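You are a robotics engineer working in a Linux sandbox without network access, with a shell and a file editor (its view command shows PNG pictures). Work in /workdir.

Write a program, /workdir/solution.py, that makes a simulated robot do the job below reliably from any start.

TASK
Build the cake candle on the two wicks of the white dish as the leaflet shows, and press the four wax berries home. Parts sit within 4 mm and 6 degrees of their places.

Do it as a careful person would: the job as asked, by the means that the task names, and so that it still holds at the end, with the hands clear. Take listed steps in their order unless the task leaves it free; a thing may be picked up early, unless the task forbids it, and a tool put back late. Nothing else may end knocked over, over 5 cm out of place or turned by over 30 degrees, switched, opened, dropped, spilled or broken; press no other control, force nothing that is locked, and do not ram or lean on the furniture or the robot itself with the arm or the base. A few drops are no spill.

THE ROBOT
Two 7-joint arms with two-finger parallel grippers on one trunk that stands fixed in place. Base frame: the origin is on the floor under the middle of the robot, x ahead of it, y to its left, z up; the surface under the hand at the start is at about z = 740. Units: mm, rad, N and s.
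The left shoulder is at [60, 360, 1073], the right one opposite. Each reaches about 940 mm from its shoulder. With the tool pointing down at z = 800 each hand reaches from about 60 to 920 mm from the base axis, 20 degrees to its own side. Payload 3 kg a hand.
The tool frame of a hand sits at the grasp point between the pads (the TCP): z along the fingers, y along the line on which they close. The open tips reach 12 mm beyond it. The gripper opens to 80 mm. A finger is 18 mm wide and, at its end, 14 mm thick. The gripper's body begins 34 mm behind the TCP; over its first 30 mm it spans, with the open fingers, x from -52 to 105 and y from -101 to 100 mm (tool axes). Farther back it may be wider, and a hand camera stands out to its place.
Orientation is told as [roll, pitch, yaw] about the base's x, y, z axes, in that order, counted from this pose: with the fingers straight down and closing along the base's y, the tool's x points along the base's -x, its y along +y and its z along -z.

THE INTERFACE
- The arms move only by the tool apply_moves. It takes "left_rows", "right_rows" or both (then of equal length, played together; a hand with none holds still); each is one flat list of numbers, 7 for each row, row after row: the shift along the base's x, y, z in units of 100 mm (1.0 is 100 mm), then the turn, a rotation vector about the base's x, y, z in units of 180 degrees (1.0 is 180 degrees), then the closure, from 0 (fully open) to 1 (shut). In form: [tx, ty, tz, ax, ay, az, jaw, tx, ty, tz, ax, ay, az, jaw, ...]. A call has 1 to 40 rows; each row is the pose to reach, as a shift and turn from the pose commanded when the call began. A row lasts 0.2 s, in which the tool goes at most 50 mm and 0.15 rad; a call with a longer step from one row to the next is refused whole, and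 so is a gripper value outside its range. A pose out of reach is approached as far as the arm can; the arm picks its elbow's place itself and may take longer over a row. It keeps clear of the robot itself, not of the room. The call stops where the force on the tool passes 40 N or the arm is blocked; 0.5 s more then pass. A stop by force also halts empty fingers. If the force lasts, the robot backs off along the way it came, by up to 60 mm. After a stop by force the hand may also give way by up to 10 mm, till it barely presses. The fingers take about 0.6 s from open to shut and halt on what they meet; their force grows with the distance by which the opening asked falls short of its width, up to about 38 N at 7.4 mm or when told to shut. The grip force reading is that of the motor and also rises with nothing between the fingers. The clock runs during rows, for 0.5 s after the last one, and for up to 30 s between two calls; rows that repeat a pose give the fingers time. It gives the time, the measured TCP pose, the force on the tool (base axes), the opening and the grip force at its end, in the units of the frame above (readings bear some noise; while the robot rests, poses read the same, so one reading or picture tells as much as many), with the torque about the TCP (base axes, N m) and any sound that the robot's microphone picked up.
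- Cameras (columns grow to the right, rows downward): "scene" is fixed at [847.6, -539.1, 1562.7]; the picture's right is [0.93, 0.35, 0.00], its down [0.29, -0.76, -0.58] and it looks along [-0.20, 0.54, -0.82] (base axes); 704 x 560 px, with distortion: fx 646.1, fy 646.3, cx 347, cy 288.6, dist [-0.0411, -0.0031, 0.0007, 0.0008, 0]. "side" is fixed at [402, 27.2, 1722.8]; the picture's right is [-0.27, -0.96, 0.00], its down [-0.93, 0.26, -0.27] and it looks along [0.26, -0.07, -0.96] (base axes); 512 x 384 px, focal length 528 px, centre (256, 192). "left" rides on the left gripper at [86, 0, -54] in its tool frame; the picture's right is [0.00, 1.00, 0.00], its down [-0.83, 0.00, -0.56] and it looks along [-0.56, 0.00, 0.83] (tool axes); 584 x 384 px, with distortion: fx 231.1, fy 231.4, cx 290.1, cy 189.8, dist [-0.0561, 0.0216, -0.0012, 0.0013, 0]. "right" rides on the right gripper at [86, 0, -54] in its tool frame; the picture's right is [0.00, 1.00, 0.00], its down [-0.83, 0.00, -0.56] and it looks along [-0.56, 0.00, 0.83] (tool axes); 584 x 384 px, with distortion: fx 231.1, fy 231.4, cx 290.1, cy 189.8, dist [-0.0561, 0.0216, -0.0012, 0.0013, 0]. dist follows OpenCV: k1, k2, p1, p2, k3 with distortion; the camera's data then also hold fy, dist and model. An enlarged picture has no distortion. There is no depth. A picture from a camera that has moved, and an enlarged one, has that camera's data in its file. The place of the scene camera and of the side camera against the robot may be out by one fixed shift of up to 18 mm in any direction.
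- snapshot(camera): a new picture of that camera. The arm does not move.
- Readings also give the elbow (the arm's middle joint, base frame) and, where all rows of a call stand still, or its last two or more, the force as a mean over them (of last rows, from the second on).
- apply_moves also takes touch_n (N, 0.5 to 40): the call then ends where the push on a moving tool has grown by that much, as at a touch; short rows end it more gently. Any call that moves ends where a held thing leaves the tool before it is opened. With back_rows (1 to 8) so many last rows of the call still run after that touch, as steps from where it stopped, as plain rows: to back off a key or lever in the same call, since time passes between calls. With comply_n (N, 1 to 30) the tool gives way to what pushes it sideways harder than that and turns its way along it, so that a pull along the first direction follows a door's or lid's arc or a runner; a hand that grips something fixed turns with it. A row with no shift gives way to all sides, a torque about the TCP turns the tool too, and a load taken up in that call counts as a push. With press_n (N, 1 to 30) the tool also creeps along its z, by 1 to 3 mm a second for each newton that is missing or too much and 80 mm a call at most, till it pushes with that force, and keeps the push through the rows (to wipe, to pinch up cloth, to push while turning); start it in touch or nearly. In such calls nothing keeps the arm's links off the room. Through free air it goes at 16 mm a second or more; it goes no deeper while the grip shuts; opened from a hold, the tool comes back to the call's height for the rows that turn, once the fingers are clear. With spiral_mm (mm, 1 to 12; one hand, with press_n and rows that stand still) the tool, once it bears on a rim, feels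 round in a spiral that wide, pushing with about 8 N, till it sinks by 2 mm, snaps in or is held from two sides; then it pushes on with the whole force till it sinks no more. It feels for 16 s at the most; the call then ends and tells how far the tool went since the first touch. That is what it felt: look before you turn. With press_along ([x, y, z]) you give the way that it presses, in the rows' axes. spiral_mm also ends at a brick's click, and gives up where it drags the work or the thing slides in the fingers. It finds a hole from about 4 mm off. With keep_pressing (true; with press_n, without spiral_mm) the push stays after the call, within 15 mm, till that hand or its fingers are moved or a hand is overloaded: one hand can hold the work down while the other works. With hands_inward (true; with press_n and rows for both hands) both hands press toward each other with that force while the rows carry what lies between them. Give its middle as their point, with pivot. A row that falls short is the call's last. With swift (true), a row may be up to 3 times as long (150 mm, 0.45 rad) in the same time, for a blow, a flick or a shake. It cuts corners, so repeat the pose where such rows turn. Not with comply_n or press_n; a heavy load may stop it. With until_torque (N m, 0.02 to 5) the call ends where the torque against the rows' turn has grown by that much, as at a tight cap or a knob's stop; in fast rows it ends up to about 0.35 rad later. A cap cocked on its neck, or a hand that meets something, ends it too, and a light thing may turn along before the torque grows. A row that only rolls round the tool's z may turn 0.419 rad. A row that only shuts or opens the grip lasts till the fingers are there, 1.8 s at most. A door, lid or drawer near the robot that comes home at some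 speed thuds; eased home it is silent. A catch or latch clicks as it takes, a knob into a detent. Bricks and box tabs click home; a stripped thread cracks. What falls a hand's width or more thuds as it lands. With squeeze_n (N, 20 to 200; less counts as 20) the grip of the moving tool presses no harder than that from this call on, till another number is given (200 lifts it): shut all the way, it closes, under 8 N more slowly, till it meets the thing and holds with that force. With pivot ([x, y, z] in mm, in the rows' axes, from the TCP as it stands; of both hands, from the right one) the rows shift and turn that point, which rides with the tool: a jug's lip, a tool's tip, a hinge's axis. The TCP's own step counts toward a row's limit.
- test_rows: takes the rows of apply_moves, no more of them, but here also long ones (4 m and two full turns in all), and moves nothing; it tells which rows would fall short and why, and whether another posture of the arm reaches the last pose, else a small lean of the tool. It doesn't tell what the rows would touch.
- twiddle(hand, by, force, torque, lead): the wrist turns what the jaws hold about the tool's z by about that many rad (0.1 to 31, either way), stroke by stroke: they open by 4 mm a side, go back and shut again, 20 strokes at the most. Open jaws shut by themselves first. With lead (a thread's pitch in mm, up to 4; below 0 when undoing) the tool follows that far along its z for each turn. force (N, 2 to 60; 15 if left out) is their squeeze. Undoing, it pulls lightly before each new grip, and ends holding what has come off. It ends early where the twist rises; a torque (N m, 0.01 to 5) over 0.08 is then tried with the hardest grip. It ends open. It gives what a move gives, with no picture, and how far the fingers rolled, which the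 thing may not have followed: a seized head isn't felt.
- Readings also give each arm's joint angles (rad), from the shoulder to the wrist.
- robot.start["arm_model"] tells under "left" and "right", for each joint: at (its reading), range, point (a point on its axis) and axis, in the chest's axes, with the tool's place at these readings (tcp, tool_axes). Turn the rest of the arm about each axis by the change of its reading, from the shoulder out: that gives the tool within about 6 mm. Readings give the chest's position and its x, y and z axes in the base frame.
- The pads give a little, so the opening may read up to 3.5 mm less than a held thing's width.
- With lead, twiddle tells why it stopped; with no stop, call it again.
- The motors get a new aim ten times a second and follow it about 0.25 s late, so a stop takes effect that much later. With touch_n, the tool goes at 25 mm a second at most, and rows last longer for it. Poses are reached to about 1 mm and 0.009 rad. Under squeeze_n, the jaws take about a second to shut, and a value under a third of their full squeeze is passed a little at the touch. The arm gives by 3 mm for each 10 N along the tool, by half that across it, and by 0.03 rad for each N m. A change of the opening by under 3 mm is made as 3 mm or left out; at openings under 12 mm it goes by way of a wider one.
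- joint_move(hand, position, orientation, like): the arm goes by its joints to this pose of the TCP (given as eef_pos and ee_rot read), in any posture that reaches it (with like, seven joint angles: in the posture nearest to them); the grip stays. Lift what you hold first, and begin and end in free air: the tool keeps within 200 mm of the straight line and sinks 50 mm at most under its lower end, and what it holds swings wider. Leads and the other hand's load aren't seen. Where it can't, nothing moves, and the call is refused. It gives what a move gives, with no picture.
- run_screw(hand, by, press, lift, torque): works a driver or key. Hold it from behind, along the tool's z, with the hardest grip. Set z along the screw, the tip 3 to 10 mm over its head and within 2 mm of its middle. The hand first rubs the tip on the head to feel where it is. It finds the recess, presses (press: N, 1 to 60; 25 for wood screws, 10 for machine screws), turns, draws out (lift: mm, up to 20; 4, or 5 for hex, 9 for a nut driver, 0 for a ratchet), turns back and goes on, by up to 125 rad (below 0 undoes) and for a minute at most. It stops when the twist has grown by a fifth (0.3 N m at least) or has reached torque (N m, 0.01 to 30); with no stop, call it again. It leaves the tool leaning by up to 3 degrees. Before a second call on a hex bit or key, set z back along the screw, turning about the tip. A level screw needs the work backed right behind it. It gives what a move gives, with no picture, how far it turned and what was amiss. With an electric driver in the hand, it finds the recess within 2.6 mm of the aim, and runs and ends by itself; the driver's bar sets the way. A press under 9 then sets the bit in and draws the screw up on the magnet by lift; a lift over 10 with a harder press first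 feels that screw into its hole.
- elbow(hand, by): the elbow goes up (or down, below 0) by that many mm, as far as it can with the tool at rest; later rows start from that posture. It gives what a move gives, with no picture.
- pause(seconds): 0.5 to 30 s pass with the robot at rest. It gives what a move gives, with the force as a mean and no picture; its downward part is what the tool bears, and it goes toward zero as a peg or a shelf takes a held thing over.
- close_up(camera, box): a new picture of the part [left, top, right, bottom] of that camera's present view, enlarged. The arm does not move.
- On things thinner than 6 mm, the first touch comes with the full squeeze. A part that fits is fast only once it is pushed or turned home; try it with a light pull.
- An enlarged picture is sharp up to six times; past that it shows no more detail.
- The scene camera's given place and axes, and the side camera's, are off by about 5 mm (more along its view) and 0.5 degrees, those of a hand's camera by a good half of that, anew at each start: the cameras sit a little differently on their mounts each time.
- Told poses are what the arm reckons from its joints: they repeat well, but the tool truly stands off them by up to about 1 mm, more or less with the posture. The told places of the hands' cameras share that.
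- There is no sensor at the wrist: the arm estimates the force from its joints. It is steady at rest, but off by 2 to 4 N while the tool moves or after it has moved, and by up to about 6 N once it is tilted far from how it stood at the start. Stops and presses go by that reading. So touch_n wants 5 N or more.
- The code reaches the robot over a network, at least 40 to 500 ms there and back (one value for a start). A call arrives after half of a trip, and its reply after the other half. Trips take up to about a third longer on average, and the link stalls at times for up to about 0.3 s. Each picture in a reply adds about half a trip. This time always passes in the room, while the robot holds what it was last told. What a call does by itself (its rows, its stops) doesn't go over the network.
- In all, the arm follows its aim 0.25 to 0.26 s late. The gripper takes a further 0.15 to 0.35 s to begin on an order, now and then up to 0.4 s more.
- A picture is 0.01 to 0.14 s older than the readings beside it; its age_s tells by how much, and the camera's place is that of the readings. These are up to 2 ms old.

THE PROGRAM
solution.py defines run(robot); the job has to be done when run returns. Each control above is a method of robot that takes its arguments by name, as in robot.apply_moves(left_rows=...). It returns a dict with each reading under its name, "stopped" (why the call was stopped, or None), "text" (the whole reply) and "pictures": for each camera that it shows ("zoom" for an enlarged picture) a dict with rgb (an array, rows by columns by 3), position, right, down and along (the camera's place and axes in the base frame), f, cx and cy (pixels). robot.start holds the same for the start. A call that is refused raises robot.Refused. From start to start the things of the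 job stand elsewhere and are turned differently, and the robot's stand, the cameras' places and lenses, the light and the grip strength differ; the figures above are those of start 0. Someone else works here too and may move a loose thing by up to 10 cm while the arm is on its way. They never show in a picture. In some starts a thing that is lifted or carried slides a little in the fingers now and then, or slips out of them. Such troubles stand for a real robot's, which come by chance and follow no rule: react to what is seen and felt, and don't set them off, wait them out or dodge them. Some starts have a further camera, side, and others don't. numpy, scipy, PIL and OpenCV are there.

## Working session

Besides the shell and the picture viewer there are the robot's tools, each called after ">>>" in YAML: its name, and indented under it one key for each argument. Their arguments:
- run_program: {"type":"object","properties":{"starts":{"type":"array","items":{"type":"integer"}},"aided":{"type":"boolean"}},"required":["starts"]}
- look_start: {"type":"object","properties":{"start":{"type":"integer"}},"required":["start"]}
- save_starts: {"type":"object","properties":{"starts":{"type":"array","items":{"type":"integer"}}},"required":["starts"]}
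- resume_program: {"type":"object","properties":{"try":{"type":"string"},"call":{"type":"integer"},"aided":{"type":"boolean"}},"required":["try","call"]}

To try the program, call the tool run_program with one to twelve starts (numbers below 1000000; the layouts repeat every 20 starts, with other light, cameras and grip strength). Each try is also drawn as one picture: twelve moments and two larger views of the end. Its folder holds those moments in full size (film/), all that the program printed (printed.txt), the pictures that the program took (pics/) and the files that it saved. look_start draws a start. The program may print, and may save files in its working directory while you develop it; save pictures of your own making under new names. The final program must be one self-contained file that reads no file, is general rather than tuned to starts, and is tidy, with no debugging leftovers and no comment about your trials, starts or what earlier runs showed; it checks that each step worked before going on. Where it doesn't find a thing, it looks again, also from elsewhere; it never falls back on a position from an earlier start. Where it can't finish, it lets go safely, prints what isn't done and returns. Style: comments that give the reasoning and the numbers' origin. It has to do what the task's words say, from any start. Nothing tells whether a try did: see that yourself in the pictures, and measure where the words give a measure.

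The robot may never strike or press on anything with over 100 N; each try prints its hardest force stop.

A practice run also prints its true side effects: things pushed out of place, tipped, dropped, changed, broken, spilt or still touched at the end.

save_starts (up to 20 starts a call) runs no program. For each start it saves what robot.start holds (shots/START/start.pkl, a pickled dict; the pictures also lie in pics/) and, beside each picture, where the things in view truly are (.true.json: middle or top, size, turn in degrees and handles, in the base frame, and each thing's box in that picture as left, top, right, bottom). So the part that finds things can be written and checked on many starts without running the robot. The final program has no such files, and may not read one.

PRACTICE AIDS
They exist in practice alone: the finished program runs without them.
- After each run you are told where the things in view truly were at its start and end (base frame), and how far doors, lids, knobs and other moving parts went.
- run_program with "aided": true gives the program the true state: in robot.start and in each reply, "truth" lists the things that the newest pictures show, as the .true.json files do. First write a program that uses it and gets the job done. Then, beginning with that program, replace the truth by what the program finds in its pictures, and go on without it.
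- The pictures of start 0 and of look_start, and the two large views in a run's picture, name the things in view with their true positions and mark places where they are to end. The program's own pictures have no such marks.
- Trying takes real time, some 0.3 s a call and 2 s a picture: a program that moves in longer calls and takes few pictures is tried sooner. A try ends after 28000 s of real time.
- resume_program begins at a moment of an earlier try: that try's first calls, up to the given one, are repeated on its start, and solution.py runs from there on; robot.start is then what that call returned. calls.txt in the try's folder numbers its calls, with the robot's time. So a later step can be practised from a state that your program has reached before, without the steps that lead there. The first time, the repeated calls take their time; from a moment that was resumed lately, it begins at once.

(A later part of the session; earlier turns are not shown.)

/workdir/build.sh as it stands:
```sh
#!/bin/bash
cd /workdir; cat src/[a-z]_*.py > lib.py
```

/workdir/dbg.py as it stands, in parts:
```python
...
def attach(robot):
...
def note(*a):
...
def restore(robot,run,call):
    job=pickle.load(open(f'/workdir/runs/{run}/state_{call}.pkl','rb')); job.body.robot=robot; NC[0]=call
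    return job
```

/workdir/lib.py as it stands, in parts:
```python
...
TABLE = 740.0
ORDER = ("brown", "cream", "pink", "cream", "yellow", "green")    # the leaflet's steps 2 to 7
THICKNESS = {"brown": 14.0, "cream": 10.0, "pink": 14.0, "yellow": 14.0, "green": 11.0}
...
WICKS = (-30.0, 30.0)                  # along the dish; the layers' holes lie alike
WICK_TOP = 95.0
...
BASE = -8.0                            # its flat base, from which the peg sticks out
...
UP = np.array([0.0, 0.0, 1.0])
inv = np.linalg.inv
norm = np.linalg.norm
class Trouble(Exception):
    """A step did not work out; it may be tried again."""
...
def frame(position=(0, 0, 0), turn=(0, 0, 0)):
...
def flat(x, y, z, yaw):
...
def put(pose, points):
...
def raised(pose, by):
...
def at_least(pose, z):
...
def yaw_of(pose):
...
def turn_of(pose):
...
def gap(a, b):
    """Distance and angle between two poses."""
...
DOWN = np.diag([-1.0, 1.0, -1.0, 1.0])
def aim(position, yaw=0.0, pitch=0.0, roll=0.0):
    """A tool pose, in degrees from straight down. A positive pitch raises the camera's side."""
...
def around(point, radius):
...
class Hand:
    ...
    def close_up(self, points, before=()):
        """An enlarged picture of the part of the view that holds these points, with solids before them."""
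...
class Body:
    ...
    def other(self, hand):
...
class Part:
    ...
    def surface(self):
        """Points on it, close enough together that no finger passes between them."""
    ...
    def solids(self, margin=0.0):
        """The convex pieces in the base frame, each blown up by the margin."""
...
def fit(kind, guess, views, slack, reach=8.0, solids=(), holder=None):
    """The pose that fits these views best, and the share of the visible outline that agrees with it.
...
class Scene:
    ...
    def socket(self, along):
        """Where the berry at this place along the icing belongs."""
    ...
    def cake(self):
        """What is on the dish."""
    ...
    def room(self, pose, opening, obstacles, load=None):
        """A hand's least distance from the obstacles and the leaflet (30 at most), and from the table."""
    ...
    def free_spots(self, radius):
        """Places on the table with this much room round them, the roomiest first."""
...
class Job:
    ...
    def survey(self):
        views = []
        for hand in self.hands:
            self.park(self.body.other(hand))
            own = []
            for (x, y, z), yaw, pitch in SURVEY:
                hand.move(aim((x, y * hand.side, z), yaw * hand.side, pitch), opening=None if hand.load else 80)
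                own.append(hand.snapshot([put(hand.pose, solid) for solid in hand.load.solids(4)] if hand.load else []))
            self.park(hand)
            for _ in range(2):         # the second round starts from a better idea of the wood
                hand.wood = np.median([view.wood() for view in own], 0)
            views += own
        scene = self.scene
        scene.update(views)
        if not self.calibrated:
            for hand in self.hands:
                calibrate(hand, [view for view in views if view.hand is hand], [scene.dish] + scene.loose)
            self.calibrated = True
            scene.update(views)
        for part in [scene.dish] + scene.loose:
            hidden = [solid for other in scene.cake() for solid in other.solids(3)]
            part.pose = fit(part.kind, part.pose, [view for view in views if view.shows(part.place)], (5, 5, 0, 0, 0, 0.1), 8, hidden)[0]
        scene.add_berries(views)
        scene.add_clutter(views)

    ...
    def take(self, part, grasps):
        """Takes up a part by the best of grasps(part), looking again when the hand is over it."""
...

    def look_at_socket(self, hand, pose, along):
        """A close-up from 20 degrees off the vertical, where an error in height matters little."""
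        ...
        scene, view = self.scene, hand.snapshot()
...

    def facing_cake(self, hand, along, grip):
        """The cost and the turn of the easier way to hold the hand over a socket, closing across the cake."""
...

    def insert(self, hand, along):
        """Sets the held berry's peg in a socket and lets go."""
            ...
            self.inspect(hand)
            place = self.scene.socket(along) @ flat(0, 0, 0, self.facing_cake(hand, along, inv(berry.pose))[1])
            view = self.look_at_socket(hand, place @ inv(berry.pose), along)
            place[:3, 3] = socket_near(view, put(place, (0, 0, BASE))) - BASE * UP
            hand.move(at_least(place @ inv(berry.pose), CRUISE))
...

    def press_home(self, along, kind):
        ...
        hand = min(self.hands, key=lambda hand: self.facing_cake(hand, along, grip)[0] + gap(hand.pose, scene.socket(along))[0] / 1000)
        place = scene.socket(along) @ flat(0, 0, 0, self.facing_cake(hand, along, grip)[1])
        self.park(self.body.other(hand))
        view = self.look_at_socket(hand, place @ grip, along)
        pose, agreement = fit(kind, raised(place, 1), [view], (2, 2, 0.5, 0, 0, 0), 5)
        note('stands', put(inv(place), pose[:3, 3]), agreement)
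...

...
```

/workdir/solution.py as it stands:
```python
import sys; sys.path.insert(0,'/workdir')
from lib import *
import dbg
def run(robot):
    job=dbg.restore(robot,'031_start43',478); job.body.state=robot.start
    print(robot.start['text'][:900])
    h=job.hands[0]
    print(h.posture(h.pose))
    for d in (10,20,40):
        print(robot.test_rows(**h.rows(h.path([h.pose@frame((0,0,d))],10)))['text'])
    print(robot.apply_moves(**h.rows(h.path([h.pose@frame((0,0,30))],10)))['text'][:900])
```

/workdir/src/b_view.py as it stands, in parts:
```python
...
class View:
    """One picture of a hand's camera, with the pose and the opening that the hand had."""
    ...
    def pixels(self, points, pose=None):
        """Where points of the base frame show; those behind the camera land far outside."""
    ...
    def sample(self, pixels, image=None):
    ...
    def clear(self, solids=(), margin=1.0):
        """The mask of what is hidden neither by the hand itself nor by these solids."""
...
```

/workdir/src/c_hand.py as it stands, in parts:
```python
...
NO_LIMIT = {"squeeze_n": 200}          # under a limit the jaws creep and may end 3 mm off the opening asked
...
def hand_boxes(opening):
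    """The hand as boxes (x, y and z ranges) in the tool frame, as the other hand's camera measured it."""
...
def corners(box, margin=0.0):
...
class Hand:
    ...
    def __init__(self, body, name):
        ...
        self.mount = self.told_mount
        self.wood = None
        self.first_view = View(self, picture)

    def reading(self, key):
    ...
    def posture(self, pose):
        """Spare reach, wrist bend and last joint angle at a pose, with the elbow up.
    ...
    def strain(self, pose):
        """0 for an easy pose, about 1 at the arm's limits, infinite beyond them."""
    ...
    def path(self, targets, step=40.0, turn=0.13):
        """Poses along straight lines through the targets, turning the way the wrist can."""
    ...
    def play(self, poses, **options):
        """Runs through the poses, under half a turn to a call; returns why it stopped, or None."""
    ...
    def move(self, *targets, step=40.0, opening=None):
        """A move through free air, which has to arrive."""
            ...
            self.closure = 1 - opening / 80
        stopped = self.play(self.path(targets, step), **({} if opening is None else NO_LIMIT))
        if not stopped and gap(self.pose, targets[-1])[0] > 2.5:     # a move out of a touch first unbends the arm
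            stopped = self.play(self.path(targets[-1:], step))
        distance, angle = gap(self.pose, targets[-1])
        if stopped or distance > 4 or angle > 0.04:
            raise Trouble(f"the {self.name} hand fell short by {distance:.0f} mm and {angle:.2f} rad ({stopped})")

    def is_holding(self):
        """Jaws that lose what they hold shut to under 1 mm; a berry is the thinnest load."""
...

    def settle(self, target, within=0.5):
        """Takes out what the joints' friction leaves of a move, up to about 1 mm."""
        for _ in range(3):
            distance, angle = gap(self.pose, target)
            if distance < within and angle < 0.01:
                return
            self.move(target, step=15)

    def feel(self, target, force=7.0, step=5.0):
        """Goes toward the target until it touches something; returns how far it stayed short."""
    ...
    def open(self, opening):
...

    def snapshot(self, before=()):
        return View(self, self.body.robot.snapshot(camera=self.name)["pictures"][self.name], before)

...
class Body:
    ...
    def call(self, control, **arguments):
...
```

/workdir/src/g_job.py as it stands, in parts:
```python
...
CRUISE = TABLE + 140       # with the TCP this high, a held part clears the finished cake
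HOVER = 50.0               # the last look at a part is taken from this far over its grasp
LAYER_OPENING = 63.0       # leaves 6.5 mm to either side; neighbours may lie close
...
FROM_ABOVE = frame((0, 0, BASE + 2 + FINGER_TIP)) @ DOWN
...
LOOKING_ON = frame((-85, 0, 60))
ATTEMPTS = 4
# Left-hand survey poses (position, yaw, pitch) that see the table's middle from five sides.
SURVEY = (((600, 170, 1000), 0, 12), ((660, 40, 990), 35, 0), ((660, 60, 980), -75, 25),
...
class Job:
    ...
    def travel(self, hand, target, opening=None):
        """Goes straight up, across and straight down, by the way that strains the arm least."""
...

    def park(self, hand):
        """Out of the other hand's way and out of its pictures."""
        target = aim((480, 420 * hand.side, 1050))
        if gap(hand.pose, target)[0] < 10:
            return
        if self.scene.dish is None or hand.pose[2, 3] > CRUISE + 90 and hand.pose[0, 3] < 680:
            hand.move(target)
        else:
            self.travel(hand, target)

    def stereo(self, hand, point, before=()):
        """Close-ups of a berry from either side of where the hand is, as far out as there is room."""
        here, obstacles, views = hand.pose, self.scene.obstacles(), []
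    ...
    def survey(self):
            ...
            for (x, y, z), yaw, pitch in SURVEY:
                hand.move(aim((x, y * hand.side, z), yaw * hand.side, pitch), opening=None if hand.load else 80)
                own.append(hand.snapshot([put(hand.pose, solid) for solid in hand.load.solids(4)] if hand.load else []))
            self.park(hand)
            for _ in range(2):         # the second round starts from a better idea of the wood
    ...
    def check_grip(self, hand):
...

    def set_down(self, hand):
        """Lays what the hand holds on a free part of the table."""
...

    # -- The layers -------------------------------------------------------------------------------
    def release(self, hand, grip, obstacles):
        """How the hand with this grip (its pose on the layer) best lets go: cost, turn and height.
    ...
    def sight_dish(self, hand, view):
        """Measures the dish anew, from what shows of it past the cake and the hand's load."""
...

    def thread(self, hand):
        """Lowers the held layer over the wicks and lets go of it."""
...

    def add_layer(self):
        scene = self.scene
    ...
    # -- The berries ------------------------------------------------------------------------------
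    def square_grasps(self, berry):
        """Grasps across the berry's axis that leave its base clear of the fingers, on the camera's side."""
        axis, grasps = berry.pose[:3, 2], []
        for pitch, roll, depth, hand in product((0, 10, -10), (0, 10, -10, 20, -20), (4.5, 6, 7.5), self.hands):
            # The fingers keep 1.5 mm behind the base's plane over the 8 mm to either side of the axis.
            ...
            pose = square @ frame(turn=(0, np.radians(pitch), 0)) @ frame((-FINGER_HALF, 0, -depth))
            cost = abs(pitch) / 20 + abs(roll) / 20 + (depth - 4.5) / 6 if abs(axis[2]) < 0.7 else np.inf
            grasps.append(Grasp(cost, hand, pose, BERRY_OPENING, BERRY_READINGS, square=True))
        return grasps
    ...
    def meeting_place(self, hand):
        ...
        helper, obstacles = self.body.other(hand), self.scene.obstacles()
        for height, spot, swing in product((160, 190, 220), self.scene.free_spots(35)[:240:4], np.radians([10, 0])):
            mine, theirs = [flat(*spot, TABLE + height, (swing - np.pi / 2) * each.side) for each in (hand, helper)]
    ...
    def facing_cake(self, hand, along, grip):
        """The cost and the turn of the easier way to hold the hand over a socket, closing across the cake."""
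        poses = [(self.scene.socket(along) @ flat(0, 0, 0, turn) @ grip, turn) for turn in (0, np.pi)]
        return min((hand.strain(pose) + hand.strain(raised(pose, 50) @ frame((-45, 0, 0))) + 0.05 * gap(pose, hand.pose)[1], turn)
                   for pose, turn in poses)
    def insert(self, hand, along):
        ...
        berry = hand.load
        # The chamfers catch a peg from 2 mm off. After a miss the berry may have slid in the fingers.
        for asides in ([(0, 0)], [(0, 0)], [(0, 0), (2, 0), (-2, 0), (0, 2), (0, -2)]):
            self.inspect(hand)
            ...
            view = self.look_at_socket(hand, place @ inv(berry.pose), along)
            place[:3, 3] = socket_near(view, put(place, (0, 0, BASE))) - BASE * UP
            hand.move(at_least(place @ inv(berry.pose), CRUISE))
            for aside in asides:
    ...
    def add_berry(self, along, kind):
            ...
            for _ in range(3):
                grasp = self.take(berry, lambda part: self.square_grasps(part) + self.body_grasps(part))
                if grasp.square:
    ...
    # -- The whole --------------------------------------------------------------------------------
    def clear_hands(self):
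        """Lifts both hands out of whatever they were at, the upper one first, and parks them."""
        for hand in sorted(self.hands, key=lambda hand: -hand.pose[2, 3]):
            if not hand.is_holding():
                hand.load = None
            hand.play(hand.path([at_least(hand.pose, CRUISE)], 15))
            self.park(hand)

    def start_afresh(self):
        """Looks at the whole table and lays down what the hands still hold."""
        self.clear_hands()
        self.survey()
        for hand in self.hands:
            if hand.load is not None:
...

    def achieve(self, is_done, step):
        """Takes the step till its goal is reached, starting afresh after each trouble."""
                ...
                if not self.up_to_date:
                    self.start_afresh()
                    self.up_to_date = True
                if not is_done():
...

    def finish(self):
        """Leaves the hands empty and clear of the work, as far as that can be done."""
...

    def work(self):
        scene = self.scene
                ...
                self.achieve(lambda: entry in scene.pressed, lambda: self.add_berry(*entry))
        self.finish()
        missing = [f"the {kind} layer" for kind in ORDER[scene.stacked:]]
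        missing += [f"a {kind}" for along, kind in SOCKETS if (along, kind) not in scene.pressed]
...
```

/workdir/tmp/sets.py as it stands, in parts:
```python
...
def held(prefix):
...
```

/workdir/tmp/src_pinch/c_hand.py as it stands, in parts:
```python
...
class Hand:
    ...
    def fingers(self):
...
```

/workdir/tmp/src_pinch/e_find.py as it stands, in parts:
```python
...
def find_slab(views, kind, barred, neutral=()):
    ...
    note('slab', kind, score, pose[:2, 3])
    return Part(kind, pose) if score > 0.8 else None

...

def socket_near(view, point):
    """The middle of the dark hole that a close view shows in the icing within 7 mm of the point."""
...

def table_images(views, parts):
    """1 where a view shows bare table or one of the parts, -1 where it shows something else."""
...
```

```bash
cd /workdir && python - <<'E'
s=open('src/e_find.py').read()
a=s.index('def socket_near'); b=s.index('def table_images')
s=s[:a]+'''def hole_near(view, place):
    """The middle of the dark hole within 6 mm of this pose's origin, in its xy plane; or None."""
    steps = np.arange(-40, 41) / 4
    points = np.stack(np.meshgrid(steps, steps, 0, indexing="ij"), -1)[:, :, 0]
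    green = view.sample(view.pixels(put(place, points)))[..., 1]
    labels, count = ndimage.label(green < 0.55 * np.percentile(green, 70))
    for hole in sorted((points[labels == k + 1] for k in range(count)), key=len, reverse=True):
        if 4 < len(hole) / 16 < 70 and norm(hole.mean(0)) < 6:      # square mm: the holes are 4 and 6 mm wide
            note('hole', hole.mean(0), len(hole) / 16)
            return hole.mean(0)
    return None


'''+s[b:]
s=s.replace('''    return Part(kind, pose) if score > 0.8 else None''','''    return Part(kind, pose) if score > (0.65 if kind == "dish" else 0.8) else None''')
open('src/e_find.py','w').write(s)

s=open('src/g_job.py').read()
s=s.replace('''            place[:3, 3] = socket_near(view, put(place, (0, 0, BASE))) - BASE * UP
''','''            hole = hole_near(view, raised(place, BASE - 0.6))        # the dark begins within its chamfer
            if hole is None:
                raise Trouble(f"the {berry.kind}'s socket does not show")
            place = place @ frame(hole)
''')
a=s.index('    def thread(self'); b=s.index('    def add_layer')
s=s[:a]+'''    def sight_layer(self, hand, view):
        """Measures the held layer anew: it may have slid in the fingers."""
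        layer = hand.load
        pose, agreement = fit(layer.kind, layer.pose, [view], (8, 0.5, 2, 0.01, 0.1, 0.02), 10, holder=hand)
        if agreement < 0.5:
            raise Trouble(f"the {layer.kind} does not sit in the hand as it did")
        if layer.kind == "cream":
            # Its glossy beads make it look shorter than it is, so the nearer hole has the last word.
            # The dark of that begins under a chamfer 2 mm deep.
            along = max(WICKS, key=lambda along: put(pose, (along, 0, 0))[0])
            hole = hole_near(view, view.tool @ pose @ frame((along, 0, THICKNESS["cream"] - 2)))
            pose = pose if hole is None else pose @ frame(hole * (1, 0, 0))
        note('held', put(inv(layer.pose), pose[:3, 3]), np.degrees(turn_of(inv(layer.pose) @ pose)), agreement)
        layer.pose = pose

    def thread(self, hand):
        """Lowers the held layer over the wicks and lets go of it."""
        scene, layer = self.scene, hand.load
        cost, turn, _ = self.release(hand, inv(layer.pose), scene.obstacles(scene.dish))
        if np.isinf(cost):
            raise Trouble(f"the {hand.name} hand cannot bring the {layer.kind} to the dish")

        def with_underside_at(z, aside=(0, 0)):
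            seat = scene.seat(scene.stacked)
            return seat @ flat(*aside, z - seat[2, 3], turn) @ inv(layer.pose)

        tips = TABLE + WICK_TOP
        self.travel(hand, with_underside_at(tips + 14))
        for aside in ((0, 0), *ASIDES):
            for _ in range(3):
                self.check_grip(hand)
                view = hand.snapshot()
                self.sight_layer(hand, view)
                if not self.sight_dish(hand, view):
                    # The layer may be hiding it: look past the layer's side.
                    here = hand.pose
                    self.travel(hand, at_least(here @ frame((-30, -90 * np.sign(here[0, 1]), 0)), CRUISE + 20))
                    if not self.sight_dish(hand, hand.snapshot()):
                        raise Trouble("the dish is not where it was")
                    self.travel(hand, with_underside_at(tips + 14))
                distance, angle = gap(hand.pose, with_underside_at(tips + 14))
                if distance < 4 and angle < 0.05:
                    break
                hand.move(with_underside_at(tips + 14))
            hand.move(with_underside_at(tips + 4, aside), step=5)
            hand.settle(with_underside_at(tips + 4, aside))
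            lift = self.release(hand, inv(layer.pose), scene.obstacles(scene.dish))[2]
            # Wicks that miss the holes stop the layer at their tips, 24 mm or more short.
            short = hand.feel(with_underside_at(scene.seat(scene.stacked)[2, 3] + lift, aside), 6, 4)
            note('thread', lift, short, hand.reading('wrist_force'))
            self.check_grip(hand)
            if short < 8:
                break
            hand.move(with_underside_at(tips + 14), step=15)
        else:
            raise Trouble(f"the {layer.kind} does not go over the wicks")
        hand.open(LAYER_OPENING)
        hand.move(at_least(hand.pose, CRUISE), step=20)

'''+s[b:]
s=s.replace('''ATTEMPTS = 4
''','''ASIDES = ((0, 0), (2, 0), (-2, 0), (0, 2), (0, -2))      # a search round the aim; chamfers catch from 2 mm off
ATTEMPTS = 5
''')
s=s.replace('''        # The chamfers catch a peg from 2 mm off. After a miss the berry may have slid in the fingers.
        for asides in ([(0, 0)], [(0, 0)], [(0, 0), (2, 0), (-2, 0), (0, 2), (0, -2)]):''','''        for asides in (ASIDES[:1], ASIDES[:1], ASIDES):      # after a miss it may have slid in the fingers''')
s=s.replace('''    def square_grasps(self, berry):
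        """Grasps across the berry's axis that leave its base clear of the fingers, on the camera's side."""
        axis, grasps = berry.pose[:3, 2], []
''','''    def square_grasps(self, berry, along):
        """Grasps across the berry's axis that leave its base clear of the fingers, on the camera's side."""
        axis, grasps = berry.pose[:3, 2], []
        at_socket = {hand: self.facing_cake(hand, along, FROM_ABOVE)[0] if abs(axis[2]) < 0.7 else np.inf for hand in self.hands}
''')
s=s.replace('''(depth - 4.5) / 6 if abs(axis[2]) < 0.7 else np.inf
''','''(depth - 4.5) / 6 + at_socket[hand]
''')
s=s.replace("self.square_grasps(part) +","self.square_grasps(part, along) +")
s=s.replace('''+ 0.05 * gap(pose, hand.pose)[1], turn)''','''+ 0.05 * gap(pose, hand.pose)[1], turn)''')
a=s.index('    def park'); b=s.index('    def stereo')
s=s[:a]+'''    def park(self, hand):
        """Out of the other hand's way and out of its pictures."""
        target = aim((480, 420 * hand.side, 1050))
        if gap(hand.pose, target)[0] < 10:
            return
        if self.scene.dish is None or hand.pose[2, 3] > CRUISE + 90 and hand.pose[0, 3] < 680:
            hand.move(target)
        else:
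            self.travel(hand, target)
        hand.untwist()

'''+s[b:]
s=s.replace('''                hand.move(aim((x, y * hand.side, z), yaw * hand.side, pitch), opening=None if hand.load else 80)
                own.append(hand.snapshot([put(hand.pose, solid) for solid in hand.load.solids(4)] if hand.load else []))
''','''                hand.move(aim((x, y * hand.side, z), yaw * hand.side, pitch), opening=80)
                own.append(hand.snapshot())
''')
a=s.index('    def set_down'); b=s.index('    # -- The layers')
s=s[:a]+'''    def free_place(self, hand):
        """The hand's pose that has its load on a free part of the table."""
        load, obstacles = hand.load, self.scene.obstacles()
        # A layer is laid flat. A berry is let down by an upright hand and topples as it will.
        grip = DOWN if load.is_berry else inv(load.pose)
        lowest = put(grip, np.vstack([*load.solids(), corners(hand_boxes(0)[0], 1)]))[:, 2].min()
        yaws = sorted(np.radians(np.arange(0, 360, 30)), key=lambda yaw: gap(flat(0, 0, 0, yaw) @ grip, hand.pose)[1])
        for spot, yaw in product(self.scene.free_spots(24 if load.is_berry else 34)[:200], yaws):
            pose = flat(*spot, TABLE - lowest, yaw) @ grip
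            if hand.strain(pose) < 0.5 and self.scene.room(pose, hand.opening + 12, obstacles, load)[0] > 7:
                return pose
        raise Trouble(f"there is no room to lay down the {load.kind}")

    def set_down(self, hand):
        """Lays down what the hand holds, feeling its way: something may have been moved there."""
        for _ in range(3):
            pose = self.free_place(hand)
            self.travel(hand, at_least(pose, CRUISE))
            short = hand.feel(pose)
            self.check_grip(hand)
            part = Part(hand.load.kind, hand.pose @ hand.load.pose)
            if short < 8:
                break
            self.scene.clutter = np.vstack([self.scene.clutter, part.surface() - short * UP])
        else:
            raise Trouble(f"the {part.kind} finds no bare table")
        self.scene.loose.append(part)
        hand.open(hand.opening + 12)
        hand.move(raised(hand.pose, HOVER))
        return part

'''+s[b:]
a=s.index('    def clear_hands'); b=s.index('    def achieve')
s=s[:a]+'''    def clear_hands(self):
        """Draws both hands out of whatever they were at, lays down what they hold and parks them."""
        for hand in self.hands:
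            if not hand.is_holding():
                hand.load = None
        for hand in sorted(self.hands, key=lambda hand: (hand.load is not None, -hand.pose[2, 3])):
            is_level = hand.pose[2, 2] > -0.4
            hand.play(hand.path([at_least(hand.pose @ frame((0, 0, -50 * is_level)), CRUISE)], 15))
            if hand.load is not None:
                self.set_down(hand)
            self.park(hand)

'''+s[b:]
s=s.replace('''                    self.start_afresh()
''','''                    self.clear_hands()
                    self.survey()
''')
a=s.index('    def finish'); b=s.index('    def work')
s=s[:a]+s[b:]
s=s.replace('''        self.finish()
''','''        for _ in range(3):
            with suppress(Trouble):
                self.clear_hands()
                break
''')
s=s.replace('''        for height, spot, swing in product((160, 190, 220), self.scene.free_spots(35)[:240:4], np.radians([10, 0])):''',
'''        # Far from the table's edge, a berry that slips does not roll off it.
        spots = sorted(product(range(480, 661, 20), range(-120, 121, 40)), key=lambda spot: abs(spot[1]) / 2 - spot[0])
        for height, spot, swing in product((160, 190, 220), spots, np.radians([10, 0])):''')
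open('src/g_job.py','w').write(s)

s=open('src/c_hand.py').read()
a=s.index('        stopped = self.play(self.path(targets, step), **'); b=s.index('        distance, angle = gap(self.pose, targets[-1])\n        if stopped')
s=s[:a]+'''        poses = self.path(targets, step)
        stopped = self.play(poses, **({} if opening is None else NO_LIMIT))
        for _ in range(2):
            # The arm may stall where its wrist has to swing round, and a move out of a touch first unbends it.
            stalled = stopped and "blocked" in stopped and norm(self.reading("wrist_force")) < 10
            if stalled or not stopped and gap(self.pose, targets[-1])[0] > 2.5:
                reached = np.argmin([np.dot(gap(self.pose, pose), (1, 300)) for pose in poses])
                stopped = self.play(self.path(poses[reached:], step))
'''+s[b:]
s=s.replace('''    def is_holding(self):''','''    def untwist(self):
        """Goes back to the start's posture. Left alone, the joints wander toward their limits."""
        if np.abs(self.reading("joint angles") - self.first_angles)[:5].max() > 0.8:
            with suppress(Trouble):
                self.body.call("joint_move", hand=self.name, position=self.reading("eef_pos").tolist(),
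                               orientation=self.reading("ee_rot").tolist(), like=self.first_angles.tolist())
            note('untwist', self.name, self.reading("joint angles"), self.body.state["stopped"])

    def is_holding(self):''')
s=s.replace('''        self.wood = None
''','''        self.wood = None
        self.first_angles = self.reading("joint angles")
''')
s=s.replace('''    def snapshot(self, before=()):
        return View(self, self.body.robot.snapshot(camera=self.name)["pictures"][self.name], before)''','''    def snapshot(self):
        return View(self, self.body.robot.snapshot(camera=self.name)["pictures"][self.name])''')
open('src/c_hand.py','w').write(s)
E
./build.sh; cat > tmp/m6.py <<'E'
from sets import *
np.set_printoptions(precision=2,suppress=True)
for run,i,load,v,v0,hp,sc in held('031'):
    if load.kind!='cream': continue
    v.hand.load=load; dbg.NOTES.clear(); Job.sight_layer(None,v.hand,v); print(run,[n.split(' ',2)[2] for n in dbg.NOTES])
for d in sorted(glob.glob('/workdir/runs/031*')):
    V=dbg.load(d.split('/')[-1]); L=open(d+'/notes.txt').read().split('\n')
    for l in L:
        m=re.match(r'\d+ c(\d+) >> insert \w+ (\S+)',l)
        if m: sc=pickle.load(open(f'{d}/state_{m[1]}.pkl','rb')).scene; al=float(m[2])
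        m=re.match(r'(\d+) c\d+ socket (.*)',l)
        if m:
            dbg.NOTES.clear(); pl=sc.socket(al); h=hole_near(V[int(m[1])],raised(pl,BASE-.6)); print(m[2],None if h is None else pl[:3,:3]@h,dbg.NOTES[0].split()[-1])
E
cd tmp; python m6.py
```

```text
031_start40 ['hole [-0.25 -0.38 0.00] 23.4', 'held [0.70 -0.43 -0.03] [-0.02 0.12 -0.24] 0.84']
031_start40 ['hole [0.00 0.15 0.00] 19.8', 'held [0.13 -0.36 0.19] [0.02 0.22 0.14] 0.80']
031_start40 ['hole [1.01 -0.01 0.00] 18.6', 'held [0.60 -0.14 0.39] [-0.01 -0.23 0.08] 0.86']
031_start41 ['hole [1.29 0.09 0.00] 20.9', 'held [-0.47 -0.47 -0.13] [-0.01 -0.30 0.20] 0.91']
031_start41 ['hole [-1.25 0.00 0.00] 19.9', 'held [0.29 0.16 -0.14] [0.10 0.21 -0.08] 0.91']
031_start42 ['hole [1.07 0.35 0.00] 19.1', 'held [-0.27 0.03 0.32] [0.09 -0.34 -0.16] 0.90']
031_start42 ['hole [-0.95 -0.09 0.00] 18.4', 'held [-0.34 0.31 0.65] [-0.06 0.55 -0.49] 0.94']
031_start43 ['hole [-2.16 -0.17 0.00] 22.4', 'held [0.71 0.13 -0.88] [0.17 0.16 0.67] 0.92']
031_start43 ['hole [-2.17 -0.06 0.00] 18.4', 'held [0.44 0.01 -0.39] [-0.06 0.18 -0.23] 0.91']
[-0.88 0.98 -0.60] 26.1 [-0.9   1.04  0.  ] 28.1
[-0.99 0.74 -0.60] 26.3 [-1.    0.76  0.  ] 27.9
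[-1.15 0.80 -0.60] 26.0 [-1.17  0.85  0.  ] 27.8
[-1.26 0.55 -0.60] 26.6 [-1.26  0.61  0.  ] 27.8
[0.78 1.11 -0.60] 26.0 [0.79 1.05 0.  ] 27.2
[-0.49 0.85 -0.60] 26.1 [-0.49  0.92  0.  ] 27.9
[-0.91 1.09 -0.60] 27.0 [-0.87  1.05  0.  ] 27.3
[-0.91 0.91 -0.60] 27.1 [-0.91  0.85  0.  ] 27.6
[-0.66 1.41 -0.60] 25.9 [-0.67  1.48  0.  ] 28.3
[0.85 0.11 -0.60] 26.4 [0.85 0.05 0.  ] 28.1
[1.30 0.21 -0.60] 25.6 [1.29 0.17 0.  ] 27.0
[3.56 0.25 -0.60] 24.7 [3.55 0.35 0.  ] 27.0
[3.43 0.38 -0.60] 25.1 [3.42 0.44 0.  ] 27.4
[3.67 0.36 -0.60] 24.7 [3.66 0.43 0.  ] 27.1
[-0.78 0.31 -0.60] 25.7 [-0.78  0.23  0.  ] 28.1
[-0.17 1.83 -0.60] 26.7 [-0.14  1.79  0.  ] 27.6
[0.45 2.25 -0.60] 25.8 [0.47 2.16 0.  ] 26.9
[0.33 1.38 -0.60] 25.7 [0.34 1.31 0.  ] 27.8
[0.29 1.67 -0.60] 25.4 [0.29 1.6  0.  ] 27.3
```

```bash
cd /workdir && python - <<'E'
s=open('src/g_job.py').read()
a=s.index('    def look_at_socket'); b=s.index('    def facing_cake')
s=s[:a]+'''    def look_at_socket(self, hand, along, grip):
        """A berry's place for a hand with this grip, and a close-up of it.

        That is taken from 20 degrees off the vertical, where an error in height matters little.
        """
        scene, turn = self.scene, flat(0, 0, 0, self.facing_cake(hand, along, grip)[1])
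        self.travel(hand, at_least(scene.socket(along) @ turn @ grip @ frame((-45, 0, 0)), CRUISE), None if hand.load else 40)
        view = hand.snapshot()
        hidden = [solid for part in scene.cake() if part.is_berry for solid in part.solids(2)]
        hidden += [put(view.tool, solid) for solid in hand.load.solids(2)] if hand.load else []
        icing, agreement = fit(ORDER[-1], scene.seat(len(ORDER) - 1), [view], (4, 4, 0.7, 0, 0, 0.05), 8, hidden)
        note('icing', put(inv(scene.seat(len(ORDER) - 1)), icing[:3, 3]), agreement)
        if agreement < 0.55:
            raise Trouble("the cake is not where it was")
        scene.dish.pose = flat(*icing[:2, 3], scene.dish.place[2], yaw_of(icing))
        return scene.socket(along) @ turn, hand.close_up(around(put(scene.socket(along), (0, 0, BASE / 2)), 20))

'''+s[b:]
s=s.replace('''            place = self.scene.socket(along) @ flat(0, 0, 0, self.facing_cake(hand, along, inv(berry.pose))[1])
            view = self.look_at_socket(hand, place @ inv(berry.pose), along)
''','''            place, view = self.look_at_socket(hand, along, inv(berry.pose))
''')
s=s.replace('''        place = scene.socket(along) @ flat(0, 0, 0, self.facing_cake(hand, along, grip)[1])
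        self.park(self.body.other(hand))
        view = self.look_at_socket(hand, place @ grip, along)
''','''        self.park(self.body.other(hand))
        place, view = self.look_at_socket(hand, along, grip)
''')
open('src/g_job.py','w').write(s)
s=open('dbg.py').read()
s=s.replace('''NC[0]=call
''','''NC[0]=call
    for h in job.hands:
        if not hasattr(h,'first_angles'): h.first_angles=np.array([0.2,-0.1,0.08,2.2,0,1,0.3])
''')
open('dbg.py','w').write(s)
E
ls runs/031_start43/ >/dev/null; grep ">> add_berry" runs/031_start43/notes.txt
cat > tmp/drop.py <<'E'
import sys; sys.path.insert(0,'/workdir')
from lib import *
import dbg
def run(robot):
    dbg.attach(robot); dbg.count(robot); job=dbg.restore(robot,'031_start43',178)
    try:
        job.clear_hands()
        for k,(kind,hgt,x) in enumerate([('blackberry',160,520),('strawberry',160,520),('blackberry',160,520),('strawberry',160,520),('blackberry',100,520),('strawberry',100,520),('blackberry',160,520),('strawberry',160,520)]):
          try:
            b=min([p for p in job.scene.loose if p.kind==kind],key=lambda p:norm(p.place-(520,-100,750)))
            h=job.take(b,job.body_grasps).hand
            job.travel(h,aim((x,-100,TABLE+hgt),-80*h.side,-90 if hgt>150 else 0))
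            before=[p.place for p in job.scene.loose if p.kind==kind]
            h.open(50); job.body.call('pause',seconds=3)
            job.clear_hands(); job.survey()
            print(kind,hgt,[np.round(p.place-(x,-100,0)) for p in job.scene.loose if p.kind==kind and all(norm(p.place-q)>10 for q in before)],'edge',job.scene.near-x)
          except Trouble as t: print(t); job.clear_hands(); job.survey()
    finally: dbg.finish()
E
./build.sh; cp tmp/drop.py solution.py
```

```text
29 c178 >> add_berry -13.0 blackberry
42 c275 >> add_berry 13.0 blackberry
57 c383 >> add_berry -48.0 strawberry
69 c419 >> add_berry -48.0 strawberry
99 c556 >> add_berry -48.0 strawberry
112 c649 >> add_berry 48.0 strawberry
```

>>> resume_program:
  try: "031_start43"
  call: 178

```text
start 43: the program ran to its end; ended at 1011 s after 419 calls; force stops 0; side effects: none; picture: runs/033_start43/film.png
truly, at the start (base frame, mm): wicked cake dish middle [604.0, 75.0, 787.0], turned -92.0 degrees; brown wax sponge middle [690.0, 267.0, 747.0], turned -77.0 degrees; wax cream layer middle [465.0, -36.0, 745.0], turned -3.0 degrees; pink wax sponge middle [445.0, -122.0, 747.0], turned -1.0 degrees; wax cream layer middle [476.0, 171.0, 745.0], turned 132.0 degrees; yellow wax sponge middle [430.0, 303.0, 747.0], turned 1.0 degrees; green wax icing middle [652.0, -76.0, 746.0], turned 172.0 degrees; wax strawberry middle [472.0, 233.0, 750.0], turned 77.0 degrees; wax blackberry middle [506.0, 28.0, 749.0], turned 179.0 degrees; wax blackberry middle [403.0, 39.0, 749.0], turned 131.0 degrees; wax strawberry middle [773.0, 75.0, 750.0], turned -12.0 degrees; unwicked tin middle [570.0, -308.0, 753.0], turned -90.0 degrees; unwicked tin middle [662.0, -308.0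, 753.0], turned -90.0 degrees; red tape gun middle [553.0, 426.0, 769.0], turned 0.0 degrees; wick bar middle [767.0, -288.0, 745.0], turned 0.0 degrees; unwicked tin middle [570.0, -400.0, 753.0], turned -90.0 degrees
truly, at the end (base frame, mm): wicked cake dish middle [605.0, 76.0, 787.0], turned -92.0 degrees; brown wax sponge middle [605.0, 76.0, 756.0], turned -91.0 degrees; wax cream layer middle [605.0, 76.0, 792.0], turned -91.0 degrees; pink wax sponge middle [604.0, 76.0, 780.0], turned -91.0 degrees; wax cream layer middle [605.0, 75.0, 768.0], turned 88.0 degrees; yellow wax sponge middle [605.0, 77.0, 804.0], turned 89.0 degrees; green wax icing middle [604.0, 76.0, 816.0], turned 88.0 degrees; wax strawberry middle [472.0, 233.0, 750.0], turned 77.0 degrees; wax blackberry middle [402.0, -117.0, 751.0], turned 163.0 degrees; wax blackberry middle [403.0, 39.0, 749.0], turned 131.0 degrees; wax strawberry middle [502.0, 4.0, 750.0], turned 111.0 degrees; red tape gun middle [553.0, 426.0, 769.0], turned 0.0 degrees; unwicked tin middle [570.0, -400.0, 753.0], turned -90.0 degrees; unwicked tin middle [570.0, -308.0, 753.0], turned -90.0 degrees; unwicked tin middle [662.0, -400.0, 753.0], turned -90.0 degrees; brown carton right wall middle [520.0, 605.0, 744.0], turned to 2.0 degrees (shut 90.0, open 0.0)
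truly, parts that move: brown carton right wall turns from 90 (shut) to 0 (open) degrees: 2 at the start, 2 to 2 on the way, 2 at the end; brown carton right bottom flap turns from 90 (shut) to 0 (open) degrees: -0 at the start, -0 to -0 on the way, -0 at the end; brown carton back wall turns from 90 (shut) to 0 (open) degrees: 178 at the start, 178 to 178 on the way, 178 at the end; brown carton back bottom flap turns from 90 (shut) to 0 (open) degrees: 0 at the start, 0 to 0 on the way, 0 at the end
blackberry 160 [array([  1.,   9., 756.])] edge -172.0
strawberry 160 [array([ 35., -46., 749.])] edge -172.0
blackberry 160 [array([-24., 160., 748.])] edge -172.0
strawberry 160 [array([ -7., -47., 750.])] edge -172.0
blackberry 100 [array([ -0.,   0., 748.])] edge -172.0
strawberry 100 [array([-41.,   8., 751.])] edge -172.0
blackberry 160 [array([-117.,  -18.,  748.])] edge -172.0
strawberry 160 [array([-17., 104., 749.])] edge -172.0
```

```bash
cd /workdir && cp tmp/full.py solution.py
```

```text
(no output)
```

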